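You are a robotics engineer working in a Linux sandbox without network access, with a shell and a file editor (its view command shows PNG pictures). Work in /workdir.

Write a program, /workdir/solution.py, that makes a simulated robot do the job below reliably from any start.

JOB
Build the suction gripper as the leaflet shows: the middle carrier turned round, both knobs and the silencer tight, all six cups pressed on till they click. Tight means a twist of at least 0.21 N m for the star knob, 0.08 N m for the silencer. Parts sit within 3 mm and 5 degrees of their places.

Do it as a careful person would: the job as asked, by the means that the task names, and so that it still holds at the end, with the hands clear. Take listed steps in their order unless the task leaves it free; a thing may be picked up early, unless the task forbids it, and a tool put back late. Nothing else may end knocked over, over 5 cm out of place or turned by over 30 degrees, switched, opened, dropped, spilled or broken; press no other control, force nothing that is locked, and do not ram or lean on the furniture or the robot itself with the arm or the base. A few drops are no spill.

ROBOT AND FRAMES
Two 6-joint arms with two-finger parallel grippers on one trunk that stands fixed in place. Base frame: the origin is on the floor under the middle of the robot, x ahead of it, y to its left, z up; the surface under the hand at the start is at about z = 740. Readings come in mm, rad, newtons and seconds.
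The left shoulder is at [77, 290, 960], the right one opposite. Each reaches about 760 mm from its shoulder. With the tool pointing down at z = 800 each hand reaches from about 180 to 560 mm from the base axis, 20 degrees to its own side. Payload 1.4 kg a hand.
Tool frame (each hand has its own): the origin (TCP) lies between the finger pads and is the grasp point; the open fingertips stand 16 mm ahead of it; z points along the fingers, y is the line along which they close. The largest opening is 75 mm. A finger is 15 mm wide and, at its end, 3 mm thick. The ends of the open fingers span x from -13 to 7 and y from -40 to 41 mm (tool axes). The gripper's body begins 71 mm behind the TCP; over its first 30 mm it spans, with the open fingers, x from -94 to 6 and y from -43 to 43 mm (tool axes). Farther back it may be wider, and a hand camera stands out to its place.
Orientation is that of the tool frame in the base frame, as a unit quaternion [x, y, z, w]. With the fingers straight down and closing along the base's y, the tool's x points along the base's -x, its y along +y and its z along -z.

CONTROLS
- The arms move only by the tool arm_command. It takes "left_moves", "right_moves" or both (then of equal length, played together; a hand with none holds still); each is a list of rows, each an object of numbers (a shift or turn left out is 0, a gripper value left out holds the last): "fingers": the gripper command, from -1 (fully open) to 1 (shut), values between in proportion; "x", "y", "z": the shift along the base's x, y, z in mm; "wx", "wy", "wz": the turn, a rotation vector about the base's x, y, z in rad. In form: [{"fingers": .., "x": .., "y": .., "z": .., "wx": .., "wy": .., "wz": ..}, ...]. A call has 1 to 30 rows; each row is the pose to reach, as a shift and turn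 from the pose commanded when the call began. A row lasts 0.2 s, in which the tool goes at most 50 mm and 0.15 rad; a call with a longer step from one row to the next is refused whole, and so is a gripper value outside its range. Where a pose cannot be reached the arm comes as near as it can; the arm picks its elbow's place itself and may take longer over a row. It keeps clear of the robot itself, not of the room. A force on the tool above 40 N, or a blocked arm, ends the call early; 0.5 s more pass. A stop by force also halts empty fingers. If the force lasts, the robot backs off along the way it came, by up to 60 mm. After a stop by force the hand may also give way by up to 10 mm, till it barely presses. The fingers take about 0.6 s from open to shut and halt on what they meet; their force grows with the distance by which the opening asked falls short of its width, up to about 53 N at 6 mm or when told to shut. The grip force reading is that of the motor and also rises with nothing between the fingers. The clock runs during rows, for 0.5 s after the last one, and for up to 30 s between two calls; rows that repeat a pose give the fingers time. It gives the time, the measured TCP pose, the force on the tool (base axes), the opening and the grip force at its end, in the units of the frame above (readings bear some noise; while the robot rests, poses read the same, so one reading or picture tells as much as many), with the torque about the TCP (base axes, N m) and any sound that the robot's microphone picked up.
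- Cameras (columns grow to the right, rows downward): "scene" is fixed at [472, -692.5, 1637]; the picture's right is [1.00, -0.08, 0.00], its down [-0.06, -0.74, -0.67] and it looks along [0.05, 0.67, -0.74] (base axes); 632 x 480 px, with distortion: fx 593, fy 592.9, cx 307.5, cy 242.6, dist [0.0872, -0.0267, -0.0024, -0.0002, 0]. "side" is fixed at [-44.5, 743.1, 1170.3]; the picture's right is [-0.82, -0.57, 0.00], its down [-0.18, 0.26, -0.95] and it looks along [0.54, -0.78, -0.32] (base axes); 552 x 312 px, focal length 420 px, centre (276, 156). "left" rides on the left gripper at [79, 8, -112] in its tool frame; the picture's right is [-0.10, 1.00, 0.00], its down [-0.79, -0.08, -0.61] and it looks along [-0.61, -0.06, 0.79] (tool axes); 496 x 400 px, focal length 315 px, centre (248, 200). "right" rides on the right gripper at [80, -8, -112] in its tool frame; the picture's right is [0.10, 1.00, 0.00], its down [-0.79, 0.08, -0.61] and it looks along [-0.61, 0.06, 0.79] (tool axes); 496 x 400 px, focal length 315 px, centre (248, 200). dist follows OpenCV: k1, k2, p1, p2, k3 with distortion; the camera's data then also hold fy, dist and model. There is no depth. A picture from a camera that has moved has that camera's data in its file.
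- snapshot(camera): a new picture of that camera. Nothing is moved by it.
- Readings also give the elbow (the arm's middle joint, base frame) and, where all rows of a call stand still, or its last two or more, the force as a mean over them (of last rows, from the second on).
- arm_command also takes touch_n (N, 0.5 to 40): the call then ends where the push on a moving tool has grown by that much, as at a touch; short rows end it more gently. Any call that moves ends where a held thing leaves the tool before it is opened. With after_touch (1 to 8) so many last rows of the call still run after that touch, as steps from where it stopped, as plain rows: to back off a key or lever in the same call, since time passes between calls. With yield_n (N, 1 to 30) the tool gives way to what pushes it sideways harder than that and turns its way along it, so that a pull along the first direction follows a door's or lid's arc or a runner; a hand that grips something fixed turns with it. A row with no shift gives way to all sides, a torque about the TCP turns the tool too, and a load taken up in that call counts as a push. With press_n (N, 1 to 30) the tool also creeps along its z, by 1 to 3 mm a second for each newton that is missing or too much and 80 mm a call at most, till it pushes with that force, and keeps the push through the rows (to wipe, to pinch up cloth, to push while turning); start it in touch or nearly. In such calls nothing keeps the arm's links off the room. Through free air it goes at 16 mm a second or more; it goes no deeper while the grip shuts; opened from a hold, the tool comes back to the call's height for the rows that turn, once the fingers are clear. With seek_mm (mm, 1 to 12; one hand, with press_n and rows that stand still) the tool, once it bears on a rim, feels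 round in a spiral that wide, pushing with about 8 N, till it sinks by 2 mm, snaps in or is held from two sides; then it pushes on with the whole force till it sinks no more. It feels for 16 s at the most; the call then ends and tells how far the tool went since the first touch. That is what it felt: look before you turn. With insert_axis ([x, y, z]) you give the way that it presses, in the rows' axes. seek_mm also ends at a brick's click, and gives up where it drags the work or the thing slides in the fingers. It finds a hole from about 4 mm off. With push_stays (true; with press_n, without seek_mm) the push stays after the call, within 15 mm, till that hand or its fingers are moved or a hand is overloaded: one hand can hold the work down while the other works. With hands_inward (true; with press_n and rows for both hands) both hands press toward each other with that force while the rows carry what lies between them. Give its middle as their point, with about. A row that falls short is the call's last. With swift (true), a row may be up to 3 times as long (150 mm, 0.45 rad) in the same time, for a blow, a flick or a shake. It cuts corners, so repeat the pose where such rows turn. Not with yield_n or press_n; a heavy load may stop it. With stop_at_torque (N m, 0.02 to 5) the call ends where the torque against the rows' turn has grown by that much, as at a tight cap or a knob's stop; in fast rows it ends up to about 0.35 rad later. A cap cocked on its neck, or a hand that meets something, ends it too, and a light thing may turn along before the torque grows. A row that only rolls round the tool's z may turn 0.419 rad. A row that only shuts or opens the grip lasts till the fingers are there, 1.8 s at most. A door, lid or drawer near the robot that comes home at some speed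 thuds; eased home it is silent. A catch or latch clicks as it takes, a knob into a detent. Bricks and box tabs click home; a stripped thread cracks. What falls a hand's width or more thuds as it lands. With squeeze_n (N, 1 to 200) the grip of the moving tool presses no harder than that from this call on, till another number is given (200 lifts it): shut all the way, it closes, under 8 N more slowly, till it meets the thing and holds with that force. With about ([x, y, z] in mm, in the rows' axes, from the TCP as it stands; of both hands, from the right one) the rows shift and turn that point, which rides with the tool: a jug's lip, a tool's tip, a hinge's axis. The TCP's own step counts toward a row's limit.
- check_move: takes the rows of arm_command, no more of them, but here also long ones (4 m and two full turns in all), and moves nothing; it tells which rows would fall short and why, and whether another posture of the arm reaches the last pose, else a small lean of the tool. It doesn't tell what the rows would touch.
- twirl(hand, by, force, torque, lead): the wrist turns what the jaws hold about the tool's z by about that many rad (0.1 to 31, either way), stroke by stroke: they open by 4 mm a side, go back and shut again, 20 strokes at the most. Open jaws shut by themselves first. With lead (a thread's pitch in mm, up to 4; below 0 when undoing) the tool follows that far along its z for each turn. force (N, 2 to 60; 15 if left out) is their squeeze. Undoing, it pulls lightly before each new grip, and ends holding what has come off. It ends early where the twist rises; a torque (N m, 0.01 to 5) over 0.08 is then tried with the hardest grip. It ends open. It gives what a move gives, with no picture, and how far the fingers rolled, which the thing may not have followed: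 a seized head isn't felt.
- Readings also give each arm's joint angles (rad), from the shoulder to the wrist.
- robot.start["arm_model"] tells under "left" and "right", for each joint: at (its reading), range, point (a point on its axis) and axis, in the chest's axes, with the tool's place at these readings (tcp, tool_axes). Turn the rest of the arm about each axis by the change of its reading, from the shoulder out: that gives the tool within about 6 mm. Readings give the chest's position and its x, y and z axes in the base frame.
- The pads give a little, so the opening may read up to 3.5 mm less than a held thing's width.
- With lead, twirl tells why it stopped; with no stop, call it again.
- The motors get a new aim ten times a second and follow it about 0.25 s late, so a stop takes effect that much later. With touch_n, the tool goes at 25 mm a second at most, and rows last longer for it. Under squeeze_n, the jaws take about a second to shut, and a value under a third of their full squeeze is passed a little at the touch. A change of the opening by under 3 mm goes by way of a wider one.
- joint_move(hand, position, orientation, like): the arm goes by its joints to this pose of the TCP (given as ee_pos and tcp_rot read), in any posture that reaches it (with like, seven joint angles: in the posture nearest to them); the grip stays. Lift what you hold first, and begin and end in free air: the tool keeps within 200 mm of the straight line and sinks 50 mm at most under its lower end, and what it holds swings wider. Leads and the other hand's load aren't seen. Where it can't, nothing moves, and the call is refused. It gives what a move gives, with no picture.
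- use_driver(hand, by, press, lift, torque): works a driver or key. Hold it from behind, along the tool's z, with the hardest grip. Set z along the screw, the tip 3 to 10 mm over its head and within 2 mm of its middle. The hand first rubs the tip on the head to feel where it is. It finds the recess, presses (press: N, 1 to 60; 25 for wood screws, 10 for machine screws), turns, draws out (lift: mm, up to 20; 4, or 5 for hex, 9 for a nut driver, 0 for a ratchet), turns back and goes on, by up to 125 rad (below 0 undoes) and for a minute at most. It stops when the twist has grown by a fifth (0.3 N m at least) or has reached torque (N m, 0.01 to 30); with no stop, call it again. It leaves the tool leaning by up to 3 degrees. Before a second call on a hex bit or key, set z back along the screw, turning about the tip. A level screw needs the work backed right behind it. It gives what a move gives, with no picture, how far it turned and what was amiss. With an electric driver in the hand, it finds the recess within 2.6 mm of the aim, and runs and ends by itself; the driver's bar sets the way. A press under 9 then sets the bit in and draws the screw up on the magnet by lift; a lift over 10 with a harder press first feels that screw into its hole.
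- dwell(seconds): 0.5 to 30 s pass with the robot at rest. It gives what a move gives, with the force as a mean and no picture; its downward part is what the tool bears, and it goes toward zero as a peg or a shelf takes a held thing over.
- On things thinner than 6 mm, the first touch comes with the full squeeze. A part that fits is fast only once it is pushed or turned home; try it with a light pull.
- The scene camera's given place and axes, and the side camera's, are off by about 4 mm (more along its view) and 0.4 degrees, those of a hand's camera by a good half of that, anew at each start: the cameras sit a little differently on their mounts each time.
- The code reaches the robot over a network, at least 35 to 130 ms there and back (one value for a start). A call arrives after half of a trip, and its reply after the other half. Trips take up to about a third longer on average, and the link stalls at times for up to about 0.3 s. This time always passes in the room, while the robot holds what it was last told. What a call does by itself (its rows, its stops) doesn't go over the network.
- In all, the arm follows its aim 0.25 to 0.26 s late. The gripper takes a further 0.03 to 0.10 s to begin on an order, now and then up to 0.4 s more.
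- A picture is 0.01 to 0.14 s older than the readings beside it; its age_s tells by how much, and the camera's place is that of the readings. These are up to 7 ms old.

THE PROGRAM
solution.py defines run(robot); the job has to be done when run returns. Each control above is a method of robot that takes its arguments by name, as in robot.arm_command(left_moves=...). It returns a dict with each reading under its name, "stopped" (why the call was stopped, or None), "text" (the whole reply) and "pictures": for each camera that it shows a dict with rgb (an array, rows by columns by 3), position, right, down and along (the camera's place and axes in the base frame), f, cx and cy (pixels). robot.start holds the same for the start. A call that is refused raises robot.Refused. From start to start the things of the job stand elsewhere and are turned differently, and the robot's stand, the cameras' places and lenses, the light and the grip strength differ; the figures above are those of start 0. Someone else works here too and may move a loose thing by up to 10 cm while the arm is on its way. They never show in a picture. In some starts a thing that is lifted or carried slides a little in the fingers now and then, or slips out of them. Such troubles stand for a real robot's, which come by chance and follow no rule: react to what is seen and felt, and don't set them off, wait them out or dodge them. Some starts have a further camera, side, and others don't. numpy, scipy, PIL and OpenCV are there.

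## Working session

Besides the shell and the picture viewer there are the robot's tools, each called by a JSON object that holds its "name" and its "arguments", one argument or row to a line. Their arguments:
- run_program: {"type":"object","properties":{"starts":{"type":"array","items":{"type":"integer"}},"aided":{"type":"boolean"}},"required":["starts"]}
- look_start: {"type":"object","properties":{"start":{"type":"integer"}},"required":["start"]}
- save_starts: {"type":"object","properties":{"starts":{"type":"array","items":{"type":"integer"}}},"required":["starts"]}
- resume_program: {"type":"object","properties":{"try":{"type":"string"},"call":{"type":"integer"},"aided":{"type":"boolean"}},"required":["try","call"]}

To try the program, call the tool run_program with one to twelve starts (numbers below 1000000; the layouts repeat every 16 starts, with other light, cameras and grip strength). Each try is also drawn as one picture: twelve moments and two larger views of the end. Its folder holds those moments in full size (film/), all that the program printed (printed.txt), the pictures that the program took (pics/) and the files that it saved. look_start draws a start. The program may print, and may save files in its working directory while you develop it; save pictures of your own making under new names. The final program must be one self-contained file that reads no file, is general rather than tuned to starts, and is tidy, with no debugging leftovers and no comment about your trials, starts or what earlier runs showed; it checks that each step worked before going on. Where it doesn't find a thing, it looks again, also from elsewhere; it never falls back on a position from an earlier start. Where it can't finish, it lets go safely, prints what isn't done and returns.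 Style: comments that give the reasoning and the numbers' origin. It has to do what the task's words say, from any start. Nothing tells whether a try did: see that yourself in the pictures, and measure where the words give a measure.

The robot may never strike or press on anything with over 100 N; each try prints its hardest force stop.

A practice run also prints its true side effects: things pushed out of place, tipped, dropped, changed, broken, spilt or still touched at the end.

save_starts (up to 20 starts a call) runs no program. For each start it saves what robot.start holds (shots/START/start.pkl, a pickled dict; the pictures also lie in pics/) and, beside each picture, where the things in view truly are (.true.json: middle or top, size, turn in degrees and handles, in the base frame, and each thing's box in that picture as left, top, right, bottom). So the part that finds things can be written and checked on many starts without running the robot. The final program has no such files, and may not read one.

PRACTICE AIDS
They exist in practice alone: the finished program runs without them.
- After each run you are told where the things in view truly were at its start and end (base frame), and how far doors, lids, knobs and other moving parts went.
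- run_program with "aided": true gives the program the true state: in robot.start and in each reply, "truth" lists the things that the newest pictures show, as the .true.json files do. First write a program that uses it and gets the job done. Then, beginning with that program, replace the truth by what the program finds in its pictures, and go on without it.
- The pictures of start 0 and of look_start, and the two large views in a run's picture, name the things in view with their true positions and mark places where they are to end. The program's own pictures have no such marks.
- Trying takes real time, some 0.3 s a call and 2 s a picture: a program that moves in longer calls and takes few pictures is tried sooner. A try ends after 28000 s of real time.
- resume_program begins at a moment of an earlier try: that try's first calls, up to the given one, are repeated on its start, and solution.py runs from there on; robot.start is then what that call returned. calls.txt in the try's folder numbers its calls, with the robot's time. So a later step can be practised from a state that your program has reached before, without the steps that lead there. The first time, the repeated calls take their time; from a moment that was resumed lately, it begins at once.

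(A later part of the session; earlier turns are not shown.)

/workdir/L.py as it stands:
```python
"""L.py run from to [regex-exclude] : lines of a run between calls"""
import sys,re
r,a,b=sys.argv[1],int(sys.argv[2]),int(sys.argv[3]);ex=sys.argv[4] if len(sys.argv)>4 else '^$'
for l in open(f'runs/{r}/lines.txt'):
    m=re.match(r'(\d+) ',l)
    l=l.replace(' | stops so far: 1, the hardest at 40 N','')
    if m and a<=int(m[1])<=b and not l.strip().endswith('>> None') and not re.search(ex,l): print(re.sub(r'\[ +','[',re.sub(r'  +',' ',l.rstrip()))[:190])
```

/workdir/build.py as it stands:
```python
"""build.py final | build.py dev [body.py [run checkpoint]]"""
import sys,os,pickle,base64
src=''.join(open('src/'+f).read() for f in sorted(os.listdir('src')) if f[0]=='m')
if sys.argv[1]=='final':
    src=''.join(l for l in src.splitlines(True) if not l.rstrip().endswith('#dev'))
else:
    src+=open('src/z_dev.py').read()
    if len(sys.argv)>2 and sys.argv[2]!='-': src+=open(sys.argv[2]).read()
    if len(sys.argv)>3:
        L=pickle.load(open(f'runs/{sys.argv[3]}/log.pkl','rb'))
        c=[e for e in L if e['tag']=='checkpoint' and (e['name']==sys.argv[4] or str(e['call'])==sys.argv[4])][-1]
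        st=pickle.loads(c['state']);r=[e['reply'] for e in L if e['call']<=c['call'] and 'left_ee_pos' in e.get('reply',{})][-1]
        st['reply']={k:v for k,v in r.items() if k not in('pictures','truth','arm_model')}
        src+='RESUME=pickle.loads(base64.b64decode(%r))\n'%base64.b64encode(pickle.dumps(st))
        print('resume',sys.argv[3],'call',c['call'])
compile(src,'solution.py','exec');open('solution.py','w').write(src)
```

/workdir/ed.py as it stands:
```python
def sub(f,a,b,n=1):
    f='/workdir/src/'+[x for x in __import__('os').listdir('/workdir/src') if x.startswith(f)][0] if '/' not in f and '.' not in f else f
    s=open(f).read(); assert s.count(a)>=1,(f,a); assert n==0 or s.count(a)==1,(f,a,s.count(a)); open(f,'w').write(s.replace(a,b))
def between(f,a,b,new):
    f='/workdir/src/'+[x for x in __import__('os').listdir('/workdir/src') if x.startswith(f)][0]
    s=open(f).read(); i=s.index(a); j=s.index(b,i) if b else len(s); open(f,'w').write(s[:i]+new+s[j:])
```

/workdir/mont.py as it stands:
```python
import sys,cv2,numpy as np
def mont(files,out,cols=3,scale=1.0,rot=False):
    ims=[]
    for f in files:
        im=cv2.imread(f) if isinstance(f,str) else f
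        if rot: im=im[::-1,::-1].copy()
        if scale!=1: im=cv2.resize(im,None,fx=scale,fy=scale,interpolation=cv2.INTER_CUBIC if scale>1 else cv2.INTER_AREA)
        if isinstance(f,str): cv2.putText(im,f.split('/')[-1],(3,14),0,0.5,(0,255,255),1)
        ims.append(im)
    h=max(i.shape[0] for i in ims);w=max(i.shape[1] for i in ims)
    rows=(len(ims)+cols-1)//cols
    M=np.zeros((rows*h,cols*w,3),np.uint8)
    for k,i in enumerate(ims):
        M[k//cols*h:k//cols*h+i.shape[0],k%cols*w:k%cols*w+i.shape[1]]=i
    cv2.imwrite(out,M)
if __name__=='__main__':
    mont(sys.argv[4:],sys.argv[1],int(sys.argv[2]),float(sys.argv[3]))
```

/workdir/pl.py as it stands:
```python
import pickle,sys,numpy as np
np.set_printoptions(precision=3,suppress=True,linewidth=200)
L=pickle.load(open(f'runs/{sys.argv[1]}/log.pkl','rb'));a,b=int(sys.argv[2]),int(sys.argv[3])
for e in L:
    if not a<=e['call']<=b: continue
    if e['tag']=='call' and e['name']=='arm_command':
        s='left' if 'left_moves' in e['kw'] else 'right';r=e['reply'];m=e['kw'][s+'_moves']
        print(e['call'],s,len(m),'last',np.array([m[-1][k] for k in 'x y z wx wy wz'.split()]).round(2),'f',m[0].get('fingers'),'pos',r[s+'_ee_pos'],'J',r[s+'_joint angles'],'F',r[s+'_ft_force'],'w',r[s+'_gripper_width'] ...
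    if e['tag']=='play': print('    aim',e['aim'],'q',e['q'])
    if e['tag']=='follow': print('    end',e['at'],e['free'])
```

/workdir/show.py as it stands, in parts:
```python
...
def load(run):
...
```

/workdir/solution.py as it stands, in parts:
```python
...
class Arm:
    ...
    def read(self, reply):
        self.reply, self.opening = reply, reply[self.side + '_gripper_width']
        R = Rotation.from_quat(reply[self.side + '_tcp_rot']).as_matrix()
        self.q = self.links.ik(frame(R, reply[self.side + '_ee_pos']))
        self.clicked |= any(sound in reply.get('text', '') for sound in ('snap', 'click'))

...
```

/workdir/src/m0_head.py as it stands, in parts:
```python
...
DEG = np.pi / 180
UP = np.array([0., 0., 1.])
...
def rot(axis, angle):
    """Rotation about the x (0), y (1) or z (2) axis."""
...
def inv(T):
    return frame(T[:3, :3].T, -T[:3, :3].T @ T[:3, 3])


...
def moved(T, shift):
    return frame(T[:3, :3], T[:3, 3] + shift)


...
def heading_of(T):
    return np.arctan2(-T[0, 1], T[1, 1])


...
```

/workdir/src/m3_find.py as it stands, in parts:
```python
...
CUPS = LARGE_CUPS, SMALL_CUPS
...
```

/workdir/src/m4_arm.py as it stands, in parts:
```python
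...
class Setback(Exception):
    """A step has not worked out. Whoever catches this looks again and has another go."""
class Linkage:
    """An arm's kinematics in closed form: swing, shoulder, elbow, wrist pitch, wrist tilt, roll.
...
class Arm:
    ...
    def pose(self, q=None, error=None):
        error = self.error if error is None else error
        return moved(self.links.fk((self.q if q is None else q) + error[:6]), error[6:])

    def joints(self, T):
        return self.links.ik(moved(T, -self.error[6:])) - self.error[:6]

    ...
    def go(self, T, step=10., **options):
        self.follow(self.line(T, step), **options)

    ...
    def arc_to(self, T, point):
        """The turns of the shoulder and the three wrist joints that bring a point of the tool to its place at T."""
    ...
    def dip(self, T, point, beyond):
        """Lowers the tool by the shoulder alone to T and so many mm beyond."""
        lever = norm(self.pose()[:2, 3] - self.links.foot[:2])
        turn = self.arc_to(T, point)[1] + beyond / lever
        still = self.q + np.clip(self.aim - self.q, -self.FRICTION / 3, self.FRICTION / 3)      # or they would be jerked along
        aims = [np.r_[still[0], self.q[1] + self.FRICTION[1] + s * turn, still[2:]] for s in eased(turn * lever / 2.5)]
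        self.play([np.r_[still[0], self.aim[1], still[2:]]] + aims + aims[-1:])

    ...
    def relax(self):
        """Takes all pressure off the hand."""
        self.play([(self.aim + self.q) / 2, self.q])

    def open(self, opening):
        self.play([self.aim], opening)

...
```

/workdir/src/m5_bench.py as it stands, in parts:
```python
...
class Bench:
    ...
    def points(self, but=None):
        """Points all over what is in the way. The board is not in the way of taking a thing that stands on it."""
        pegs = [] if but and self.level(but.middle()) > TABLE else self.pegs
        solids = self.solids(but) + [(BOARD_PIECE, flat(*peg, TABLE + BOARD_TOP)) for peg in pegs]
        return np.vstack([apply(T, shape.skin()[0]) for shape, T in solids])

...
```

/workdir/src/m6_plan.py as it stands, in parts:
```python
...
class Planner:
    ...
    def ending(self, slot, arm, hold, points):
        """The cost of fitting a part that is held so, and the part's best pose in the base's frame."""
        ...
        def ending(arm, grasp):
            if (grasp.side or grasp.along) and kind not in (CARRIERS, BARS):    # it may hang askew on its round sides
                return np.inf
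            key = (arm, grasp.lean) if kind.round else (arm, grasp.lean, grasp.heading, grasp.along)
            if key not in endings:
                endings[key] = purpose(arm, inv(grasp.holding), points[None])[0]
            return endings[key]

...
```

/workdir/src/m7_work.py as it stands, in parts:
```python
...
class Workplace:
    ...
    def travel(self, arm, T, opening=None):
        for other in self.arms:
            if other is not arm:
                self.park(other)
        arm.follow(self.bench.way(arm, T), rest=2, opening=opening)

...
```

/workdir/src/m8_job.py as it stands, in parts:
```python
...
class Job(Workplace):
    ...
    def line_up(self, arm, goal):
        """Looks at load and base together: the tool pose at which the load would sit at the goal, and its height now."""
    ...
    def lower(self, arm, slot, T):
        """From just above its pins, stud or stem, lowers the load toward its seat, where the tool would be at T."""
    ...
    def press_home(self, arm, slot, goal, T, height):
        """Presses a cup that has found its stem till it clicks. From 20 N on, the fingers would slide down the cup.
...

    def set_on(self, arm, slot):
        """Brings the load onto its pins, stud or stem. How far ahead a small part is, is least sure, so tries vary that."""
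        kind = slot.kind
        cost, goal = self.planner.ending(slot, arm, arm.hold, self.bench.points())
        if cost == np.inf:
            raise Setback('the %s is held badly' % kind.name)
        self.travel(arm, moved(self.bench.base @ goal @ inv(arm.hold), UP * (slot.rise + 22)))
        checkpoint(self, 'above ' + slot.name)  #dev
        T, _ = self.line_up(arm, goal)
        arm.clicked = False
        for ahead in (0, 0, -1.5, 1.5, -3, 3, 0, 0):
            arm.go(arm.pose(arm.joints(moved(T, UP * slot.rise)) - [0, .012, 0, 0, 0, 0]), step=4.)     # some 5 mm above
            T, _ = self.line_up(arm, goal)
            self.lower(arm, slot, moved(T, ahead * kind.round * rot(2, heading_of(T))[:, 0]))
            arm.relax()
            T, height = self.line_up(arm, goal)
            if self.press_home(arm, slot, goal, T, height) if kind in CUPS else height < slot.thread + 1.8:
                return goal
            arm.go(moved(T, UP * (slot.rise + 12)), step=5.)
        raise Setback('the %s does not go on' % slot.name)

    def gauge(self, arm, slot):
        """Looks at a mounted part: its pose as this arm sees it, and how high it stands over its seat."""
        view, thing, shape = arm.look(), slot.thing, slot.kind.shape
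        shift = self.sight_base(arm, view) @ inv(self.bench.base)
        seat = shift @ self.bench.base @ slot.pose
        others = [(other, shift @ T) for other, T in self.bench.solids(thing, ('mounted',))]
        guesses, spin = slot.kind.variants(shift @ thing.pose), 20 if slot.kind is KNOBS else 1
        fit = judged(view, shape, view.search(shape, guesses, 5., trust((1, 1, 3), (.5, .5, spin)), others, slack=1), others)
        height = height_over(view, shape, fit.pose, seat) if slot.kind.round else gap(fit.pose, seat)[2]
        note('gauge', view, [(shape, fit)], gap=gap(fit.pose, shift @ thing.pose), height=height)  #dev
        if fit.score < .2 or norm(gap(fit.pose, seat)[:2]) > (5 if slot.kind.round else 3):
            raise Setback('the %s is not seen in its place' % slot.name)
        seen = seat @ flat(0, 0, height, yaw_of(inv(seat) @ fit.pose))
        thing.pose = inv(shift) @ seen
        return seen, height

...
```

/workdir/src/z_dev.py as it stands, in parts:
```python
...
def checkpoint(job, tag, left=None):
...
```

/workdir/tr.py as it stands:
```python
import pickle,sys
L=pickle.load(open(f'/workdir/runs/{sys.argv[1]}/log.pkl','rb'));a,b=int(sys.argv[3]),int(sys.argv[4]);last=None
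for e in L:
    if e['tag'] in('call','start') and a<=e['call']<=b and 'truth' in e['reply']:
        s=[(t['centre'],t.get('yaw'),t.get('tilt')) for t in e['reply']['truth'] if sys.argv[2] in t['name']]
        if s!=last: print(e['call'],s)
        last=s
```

```bash
cd /workdir && for s in 220 221 223; do echo $s; grep -E "REGRIP|SKIP|snap|SETBACK|== fit.*cup|gauge" runs/028_start$s/lines.txt | cut -c1-110 | sed 's/  */ /g;s/gap=.*\]//' | tail -n +3| head -34; done; cat > g9.py <<'E'
from dv import *
import glob
for f in sorted(glob.glob('runs/025_*/log.pkl'))+['runs/028_start220/log.pkl','runs/028_start222/log.pkl']:
    L=pickle.load(open(f,'rb'));K={s:Linkage(L[0]['reply'],s) for s in('left','right')}
    P=[e for e in L if e['tag']=='play'];el=sorted((round(e['aim'][2],2),e['call']) for e in P)[:2]
    P2=[(q,e['call']) for e in L if e['tag']=='follow' for q in e['path']];el2=min((round(q[2],2),c) for q,c in P2)
    lim=min((round(min((e['aim']-K[e['side']].limits[0]).min(),(K[e['side']].limits[1]-e['aim']).min()),3),e['call']) for e in P)
    print(f[5:17],[(float(a),b) for a,b in el],float(el2[0]),el2[1],float(lim[0]),lim[1])
E
timeout 500 python3 g9.py
```

```text
220
105 == fit the left large cup (238 s, clock 203)
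121 SETBACK why=the right arm was stopped: stopped in row 4 (right hand): the force on the tool passed its li
153 >> None | heard: snap
159 gauge (0.91 79 0.89)  height=0.14
159 == fit the right large cup (357 s, clock 325)
176 SKIP PRESS 
180 gauge (1.00 88 1.00)  height=0.32
180 == fit the left small cup (411 s, clock 368)
224 REGRIP 
227 >> None | heard: snap
233 gauge (0.88 60 0.88)  height=-0.10
233 == fit the right small cup (543 s, clock 476)
245 SETBACK why=the right arm was stopped: stopped in row 27 (right hand): the force on the tool passed its l
279 >> None | heard: snap
285 gauge (0.95 52 0.95)  height=0.06
221
81 == fit the left large cup (205 s, clock 178)
118 gauge (0.92 81 0.92)  height=1.16
118 SETBACK why=the left large cup is not seen to sit right
125 gauge (0.94 73 0.92)  height=1.32
128 gauge (0.91 70 0.89)  height=1.20
145 >> None | heard: snap
151 gauge (0.95 80 0.95)  height=-0.32
151 == fit the right large cup (384 s, clock 348)
168 SKIP PRESS 
172 gauge (0.98 84 0.98)  height=0.75
172 == fit the left small cup (434 s, clock 393)
201 REGRIP 
204 >> None | heard: snap
210 gauge (0.95 57 0.95)  height=-0.30
210 == fit the right small cup (544 s, clock 484)
230 SKIP PRESS 
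234 gauge (0.91 62 0.91)  height=1.05
234 SETBACK why=the right small cup is not seen to sit right
241 gauge (0.87 53 0.87)  height=1.33
244 gauge (0.88 52 0.86)  height=1.36
261 >> None | heard: snap
267 gauge (0.86 60 0.86)  height=-0.15
223
92 == fit the left large cup (252 s, clock 219)
122 REGRIP 
125 >> None | heard: snap
131 gauge (0.88 77 0.88)  height=-0.43
131 == fit the right large cup (355 s, clock 314)
167 SKIP PRESS 
171 gauge (0.95 83 0.95)  height=1.24
171 SETBACK why=the right large cup is not seen to sit right
178 gauge (0.89 71 0.87)  height=0.97
181 gauge (0.89 75 0.87)  height=0.66
181 == fit the left small cup (509 s, clock 438)
215 SETBACK why=CRASH Traceback (most recent call last):
253 REGRIP 
259 REGRIP 
268 gauge (0.07 5 0.00)  height=1.88
268 SETBACK why=the left small cup is not seen to sit right
276 gauge (0.07 4 0.00)  height=-3.47
279 gauge (0.04 2 0.00)  height=-1.63
282 SETBACK why=the small suction cup is not where it was
338 REGRIP 
344 REGRIP 
353 gauge (0.09 6 0.00)  height=7.25
353 SETBACK why=the left small cup is not seen to sit right
361 gauge (0.21 12 0.00)  height=0.38
363 gauge (0.17 10 0.00)  height=6.19
424 SETBACK why=the small suction cup is not where it was
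473 SETBACK why=the small suction cup is not where it was
025_start201 [(0.48, 264), (0.48, 265)] 0.41 819 0.06 284
025_start207 [(0.44, 740), (0.46, 698)] 0.47 942 0.185 238
025_start208 [(0.13, 181), (0.43, 527)] 0.15 181 -0.039 181
025_start209 [(0.48, 682), (0.49, 634)] 0.41 316 -0.001 328
025_start212 [(0.49, 228), (0.49, 229)] 0.46 813 0.183 228
025_start213 [(0.27, 279), (0.47, 214)] 0.28 279 -0.028 279
025_start214 [(0.55, 615), (0.55, 616)] 0.44 841 0.224 157
025_start215 [(0.49, 641), (0.49, 642)] 0.49 170 0.178 205
025_start216 [(0.48, 377), (0.48, 378)] 0.41 955 0.176 377
025_start217 [(0.5, 217), (0.51, 597)] 0.5 147 0.179 16
025_start218 [(0.39, 305), (0.48, 237)] 0.4 146 -0.003 317
025_start219 [(0.46, 278), (0.47, 277)] 0.4 604 0.13 122
028_start220 [(-0.03, 118), (-0.03, 122)] -0.02 118 0.094 246
028_start222 [(-0.03, 90), (-0.03, 106)] -0.02 90 0.157 27
```

```bash
cd /workdir && python3 L.py 025_start208 170 190 "base \(|survey" | cut -c1-150; python3 pl.py 025_start208 179 183 | cut -c1-200; python3 L.py 025_start213 268 290 "base \(|survey|twist" | cut -c1-150;  python3 pl.py 025_start213 277 281 | cut -c1-200
```

```text
174 dipped miss=[-0.3 -0.2 -4. -0.5 -0.4 -0.1]
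175 lowered miss=[-0.5 -1.5 6.9 -0.5 -0.1 -0.2]
177 in hand (0.97 138 0.66) (0.95 138 0.65) slid=False gap=[0.5 0.4 -0.3 0.5 -0.5 -1.1]
177 off off=[0. 0.2 7.2 0.1 -0.8 0. ] height=7.22
181 >> None | right hand out of reach, approached as far as the arm can: row 10 (row 10: joint 4 at its end (1 is at the shoulder); short by 4.0 mm an
182 gauge (0.82 156 0.58) gap=[0. 0. -0.4 -0.1 -0.1 -2.2] height=6.76
182 == run the right knob down (562 s, clock 362)
182 screw side=right lean=20.00 lo=-41.96 hi=98.04
184 gauge (0.78 135 0.50) gap=[0. 0.2 -0.3 -0.3 -0.1 1.6] height=6.61
186 gauge (0.80 163 0.55) gap=[0.1 0.2 0.2 -0.1 -0.4 -0.2] height=6.93
188 gauge (0.85 181 0.60) gap=[-0.5 -0.1 0.4 0.1 -0.4 -0.3] height=6.87
179 right 5 last [ 7.52  3.01 17.58  0.03 -0.03 -0.  ] f None pos [501.7, -61.8, 859.9] J [0.52, 1.086, 0.0, 0.639, 1.344, 1.874, 1.068] F [-1.7, -2.0, -0.8] w 28.5
    aim [ 0.521  1.057  0.458 -1.596 -0.305 -1.063] q [ 0.52   1.084  0.401 -1.559 -0.303 -1.067]
180 right 4 last [0. 0. 0. 0. 0. 0.] f -0.28 pos [501.6, -61.8, 859.9] J [0.52, 1.086, 0.0, 0.639, 1.344, 1.874, 1.068] F [-1.5, -0.9, -0.1] w 47.6
    aim [ 0.521  1.057  0.458 -1.596 -0.305 -1.063] q [ 0.52   1.083  0.403 -1.559 -0.303 -1.069]
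181 right 16 last [-12.16   8.33  37.77  -0.02   0.02  -0.01] f None pos [490.7, -55.3, 888.7] J [0.545, 1.15, 0.0, 0.396, 1.55, 1.885, 1.093] F [3.6, 1.8, 1.3] w 47.6
    aim [ 0.55   1.145  0.134 -1.326 -0.315 -1.101] q [ 0.545  1.148  0.161 -1.353 -0.314 -1.094]
    end [ 0.547  1.127  0.145 -1.337 -0.307 -1.094] True
183 right 23 last [ -8.   -23.62  39.64   0.12  -0.02   1.07] f -0.28 pos [480.6, -78.1, 926.3] J [0.478, 0.719, 0.0, 1.051, 1.07, 1.552, -0.002] F [6.1, 4.4, 1.9] w 47.6
    aim [ 0.483  0.708  0.83  -1.847  0.007  0.008] q [ 0.479  0.719  0.812 -1.833  0.017  0.   ]
    end [ 0.486  0.726  0.819 -1.836 -0.001  0.001] True
268 gauge (0.79 186 0.52) gap=[-0.9 0.7 0.5 -0.4 -0. -0.7] height=1.27
276 gauge (0.80 189 0.53) gap=[-0.7 0.6 -0.2 -0.3 -0.1 -0.1] height=0.38
279 == fit the left knob (812 s, clock 662)
279 plan direct=5.40 take=[inf 0.8] final=0.00
279 plan side=right at=[618. -83.7] lean=35.00 tilt=0.00 along=0 spot=[370. -80.]
282 sight (0.82 146 0.59) gap=[-1.2 -2.2 2.7 0.1 -0.3 -0.9]
284 sight (0.77 173 0.57) gap=[-0.4 3.2 0.2 0.2 -0.1 1.4]
285 taking miss=[-1.7 -0.2 -0.9 -0.1 0.1 -0.1]
286 grip width=28.50 force=51.00
288 in hand (0.94 153 0.42) (0.94 154 0.42) slid=False gap=[-0.3 -0.7 -0. 0.6 -0.4 0.5]
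277 right 5 last [-0.  -0.9 -0.6 -0.   0.  -0. ] f None pos [495.1, -56.1, 852.3] J [0.529, 1.023, 0.0, 0.787, 1.326, 1.883, 1.566] F [-1.7, -1.6, -0.2] w 47.8
    aim [ 0.53   1.024  0.543 -1.574 -0.314 -1.565] q [ 0.529  1.025  0.541 -1.571 -0.313 -1.564]
278 right 4 last [0. 0. 0. 0. 0. 0.] f -0.28 pos [495.1, -56.1, 852.3] J [0.529, 1.023, 0.0, 0.787, 1.326, 1.883, 1.566] F [-1.0, -0.9, -0.7] w 47.8
    aim [ 0.53   1.024  0.543 -1.574 -0.314 -1.565] q [ 0.529  1.02   0.55  -1.578 -0.314 -1.564]
279 right 15 last [-10.03  13.07  36.12  -0.01   0.01  -0.  ] f None pos [489.2, -44.0, 892.8] J [0.557, 1.056, 0.0, 0.562, 1.518, 1.883, 1.59] F [-5.3, -3.2, -1.0] w 47.8
    aim [ 0.563  1.093  0.265 -1.337 -0.314 -1.601] q [ 0.556  1.059  0.315 -1.38  -0.312 -1.588]
    end [ 0.56   1.075  0.276 -1.348 -0.314 -1.594] True
280 right 30 last [ 97.39 -82.19  -3.75   0.01  -0.39   2.07] f -0.28 pos [582.3, -123.7, 892.6] J [0.244, 0.838, 0.0, 1.049, 0.764, 1.134, -0.7] F [1.0, -0.1, 1.1] w 47.8
    aim [ 0.24   0.861  0.807 -2.145  0.444  0.708] q [ 0.244  0.839  0.808 -2.137  0.436  0.699]
281 right 6 last [ -1.66  -0.41 -71.72   0.    -0.    -0.  ] f -0.28 pos [581.4, -123.9, 825.0] J [0.244, 0.897, 0.0, 1.215, 0.541, 1.134, -0.7] F [-0.1, -0.6, 2.3] w 47.8
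    aim [ 0.24   0.928  0.977 -2.381  0.444  0.708] q [ 0.244  0.898  0.974 -2.359  0.435  0.699]
    end [ 0.243  0.91   0.966 -2.37   0.436  0.701] True
```

```bash
cd /workdir && cat > /tmp/e.py <<'E'
from ed import *
between('m8_job','    def set_on(self','    def gauge(','''    def set_on(self, arm, slot):
        """Brings the load onto its pins, stud or stem. How far ahead a small part is, is least sure, so tries vary that."""
        kind, planned, arm.clicked = slot.kind, None, False
        for ahead in (0, 0, 0, -1.5, 1.5, -3, 3, 0, 0):
            if planned is None or planned[:3, 2] @ arm.hold[:3, 2] < np.cos(5 * DEG):       # or it has turned in the fingers
                planned = arm.hold
                cost, goal = self.planner.ending(slot, arm, planned, self.bench.points())
                if cost == np.inf:
                    raise Setback('the %s is held badly' % kind.name)
                self.travel(arm, moved(self.bench.base @ goal @ inv(planned), UP * (slot.rise + 22)))
                checkpoint(self, 'above ' + slot.name)  #dev
                T, _ = self.line_up(arm, goal)
                continue
            arm.go(arm.pose(arm.joints(moved(T, UP * slot.rise)) - [0, .012, 0, 0, 0, 0]), step=4.)     # some 5 mm above
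            T, _ = self.line_up(arm, goal)
            self.lower(arm, slot, moved(T, ahead * kind.round * rot(2, heading_of(T))[:, 0]))
            arm.relax()
            T, height = self.line_up(arm, goal)
            if self.press_home(arm, slot, goal, T, height) if kind in CUPS else height < slot.thread + 1.8:
                return goal
            arm.go(moved(T, UP * (slot.rise + 12)), step=5.)
        raise Setback('the %s does not go on' % slot.name)

''')
sub('m4_arm','turn = self.arc_to(T, point)[1] + beyond / lever','turn = max(0, self.arc_to(T, point)[1] + beyond / lever)')
E
PYTHONPATH=. python3 /tmp/e.py; grep -E "SETBACK.*(slipped|left the tool|not made out)|heard: [^s]" runs/0[12]*/lines.txt | sed 's/lines.txt://;s/runs.//' | cut -c1-130
```

```text
015_start4/260 SETBACK  why=the star knob is not made out in the fingers
015_start4/517 SETBACK  why=the right arm was stopped: stopped in row 29 (right hand): the held thing left the tool; the commanded
016_start10/113 SETBACK  why=the left arm was stopped: stopped in row 8 (left hand): the held thing left the tool; the commanded p
016_start12/83 SETBACK  why=the left arm was stopped: stopped in row 7 (left hand): the held thing left the tool; the commanded po
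016_start15/37 SETBACK  why=the left arm was stopped: stopped in row 7 (left hand): the held thing left the tool; the commanded po
020_start207/131 SETBACK  why=the left arm was stopped: stopped in row 7 (left hand): the held thing left the tool; the commanded 
020_start208/62 SETBACK  why=the left arm was stopped: stopped in row 8 (left hand): the held thing left the tool; the commanded p
020_start208/153 SETBACK  why=the left arm was stopped: stopped in row 10 (left hand): the held thing left the tool; the commanded
020_start209/73 SETBACK  why=the left arm was stopped: stopped in row 7 (left hand): the held thing left the tool; the commanded p
020_start209/121 SETBACK  why=the left arm was stopped: stopped in row 8 (left hand): the held thing left the tool; the commanded 
020_start209/141 SETBACK  why=the left arm was stopped: stopped in row 9 (left hand): the held thing left the tool; the commanded 
025_start207/83 SETBACK  why=the cup carrier has slipped out of the fingers
025_start207/84 SETBACK  why=the left arm was stopped: stopped in row 1 (left hand): the held thing left the tool; the commanded p
025_start213/925 SETBACK  why=the small suction cup is not made out in the fingers
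025_start215/74 SETBACK  why=the left arm was stopped: stopped in row 7 (left hand): the held thing left the tool; the commanded p
025_start217/75 SETBACK  why=the cup carrier has slipped out of the fingers
025_start217/76 SETBACK  why=the left arm was stopped: stopped in row 1 (left hand): the held thing left the tool; the commanded p
025_start217/355 SETBACK  why=the star knob is not made out in the fingers
```

```bash
cd /workdir && python3 L.py 015_start4 505 530 "base \(|survey" | cut -c1-200; python3 tr.py 015_start4 silencer 505 525;  python3 pl.py 015_start4 514 517 | grep -v "^    " | cut -c1-220; for r in 016_start10:113 020_start208:153 020_start209:121 020_start209:141; do python3 L.py ${r%:*} $((${r#*:}-8)) ${r#*:} "base \(|survey|>>" | cut -c1-120; done
```

```text
505 twist t=1013.00 p=[498.8 -72.8 850.4] head=-30.86 lag=[-3.9 24.9 -28.9 25.3 -10. -38.7] F=[-4.2 -2.5 -0.6] M=[-0.11, 0.4, 0.31] w=28.60 true=[500.0, -60.0, 839.0] yaw 0 tilt 0
506 twist t=1014.10 p=[498.6 -72.5 850.2] head=-36.42 lag=[-3.6 15.7 -12.5 11.9 -11.6 -41.5] F=[-10.7 -6.6 0.2] M=[-0.05, 0.16, 0.33] w=28.60 true=[500.0, -60.0, 839.0] yaw -6 tilt 0
507 twist t=1015.10 p=[499. -72.7 850.2] head=-42.15 lag=[-2.9 25.5 -31. 27.5 -10.5 -42.3] F=[-11.1 -6.3 -0.2] M=[-0.16, 0.38, 0.31] w=28.60 true=[500.0, -60.0, 839.0] yaw -11 tilt 0
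508 twist t=1016.20 p=[498.7 -70.8 850.4] head=-47.66 lag=[0.3 18.5 -17. 18. -9.1 -42.4] F=[-0.6 -1.5 0.8] M=[-0.12, 0.39, 0.3] w=28.60 true=[500.0, -60.0, 839.0] yaw -17 tilt 0
509 twist t=1017.20 p=[499.6 -73.1 850.5] head=-53.47 lag=[-1.4 18.4 -16.5 15.9 -9. -46.3] F=[-12.3 -6.5 0.2] M=[-0.03, 0.31, 0.31] w=28.60 true=[500.0, -60.0, 839.0] yaw -23 tilt 0
510 twist t=1018.30 p=[498.9 -70.4 850.5] head=-58.90 lag=[0.1 26.1 -31.2 29.1 -7.6 -45.8] F=[-2. -2.9 -0.1] M=[-0.01, 0.41, 0.4] w=28.60 true=[500.0, -60.0, 839.0] yaw -28 tilt 0
513 gauge (0.71 212 0.51) gap=[-0.5 1.6 3.1 -0.7 0.3 2.8] height=1.60
517 >> stopped in row 29 (right hand): the held thing left the tool; the commanded pose is now the measured one | stopped in row 29 (right hand): the held thing left the tool; the commanded 
517 SETBACK why=the right arm was stopped: stopped in row 29 (right hand): the held thing left the tool; the commanded pose is now the measured one
522 screw side=right lean=15.00 lo=-61.25 hi=118.75
524 gauge (0.76 157 0.52) gap=[-0.2 -0.8 -0.7 -0.1 0.1 34.3] height=0.07
526 gauge (0.71 181 0.44) gap=[-0.9 -1.1 1.2 0.2 -0.4 0.5] height=-0.29
528 gauge (0.66 197 0.41) gap=[-0.7 -1.1 1.2 0.2 -0.5 -0. ] height=-0.33
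505 [([617.0, -196.0, 762.0], -58.0, 0)]
514 right 30 last [ 2.44 -8.14 -4.69  0.02  0.    2.56] f None pos [499.9, -63.5, 850.8] J [0.492, 0.965, 0.0, 0.902, 1.136, 1.346, -1.025] F [-12.3, -6.3, -2.0] w 47.9
515 right 10 last [ 0.56  0.3  -0.19  0.01 -0.    0.6 ] f None pos [500.7, -62.1, 850.8] J [0.492, 1.059, 0.0, 0.724, 1.379, 1.304, -1.646] F [-0.8, -0.3, 0.0] w 47.9
516 right 1 last [0. 0. 0. 0. 0. 0.] f 1.0 pos [501.5, -61.6, 848.5] J [0.492, 1.058, 0.0, 0.733, 1.367, 1.302, -1.651] F [5.7, 2.7, 3.5] w 28.8
517 right 30 last [-2.27  4.13 -0.05  0.04  0.01  3.07] f None pos [479.8, -39.5, 850.0] J [0.527, 1.002, 0.0, 0.836, 1.246, 1.737, 1.232] F [8.1, 5.0, 2.6] w 17.8
105 sight (0.77 293 0.65) (0.51 190 0.38) gap=[-3.4 1.9 -3.1 0.6 -0.2 0.5]
107 sight (0.77 339 0.68) gap=[0.3 -0.8 0.5 0.1 0.2 0.1]
109 taking miss=[-0.6 0. 0.2 -0. 0. 0.1]
110 grip width=21.90 force=56.20
112 in hand (0.72 310 0.62) (0.71 310 0.62) slid=False gap=[0.3 0.3 1.7 -0.1 -0.1 0.2]
113 SETBACK why=the left arm was stopped: stopped in row 8 (left hand): the held thing left the tool; the commanded pose
146 sight (0.84 508 0.66) gap=[-0.2 -2.1 0.9 0. 0.1 -0.3]
149 taking miss=[-0.5 0.7 2.6 -0.1 0.2 0.2]
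150 grip width=23.20 force=53.30
152 in hand (0.77 415 0.58) (0.79 427 0.59) slid=False gap=[-0.2 -0.5 -3.9 4.2 1. -0.1]
153 SETBACK why=the left arm was stopped: stopped in row 10 (left hand): the held thing left the tool; the commanded pos
114 sight (0.86 318 0.81) (0.54 201 0.42) gap=[-2.5 0.7 -2.4 0.3 0.4 -0.4]
116 sight (0.84 364 0.76) gap=[0.3 -1. 1.5 0.1 -0.3 -0.1]
117 taking miss=[0.3 0.2 0.7 -0.2 0.2 0.1]
118 grip width=21.90 force=57.90
120 in hand (0.81 352 0.73) (0.81 353 0.73) slid=False gap=[-1.1 0.2 -0.4 0.2 0.5 -0.1]
121 SETBACK why=the left arm was stopped: stopped in row 8 (left hand): the held thing left the tool; the commanded pose
134 sight (0.86 348 0.80) (0.59 223 0.48) gap=[0.5 -0.7 -0.6 0.1 0.1 0. ]
136 sight (0.86 427 0.72) gap=[0.3 -0.4 0.4 0.1 0.1 0. ]
137 taking miss=[-0.4 0.3 1.3 0.2 0. 0.1]
138 grip width=21.70 force=58.10
140 in hand (0.79 368 0.64) (0.79 371 0.65) slid=False gap=[-0.5 0.2 0.7 0.2 -0. -0.1]
141 SETBACK why=the left arm was stopped: stopped in row 9 (left hand): the held thing left the tool; the commanded pose
```

```bash
cd /workdir && python3 build.py dev && python3 -c "import ast;ast.parse(open('solution.py').read())"
```

```text
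(no output)
```

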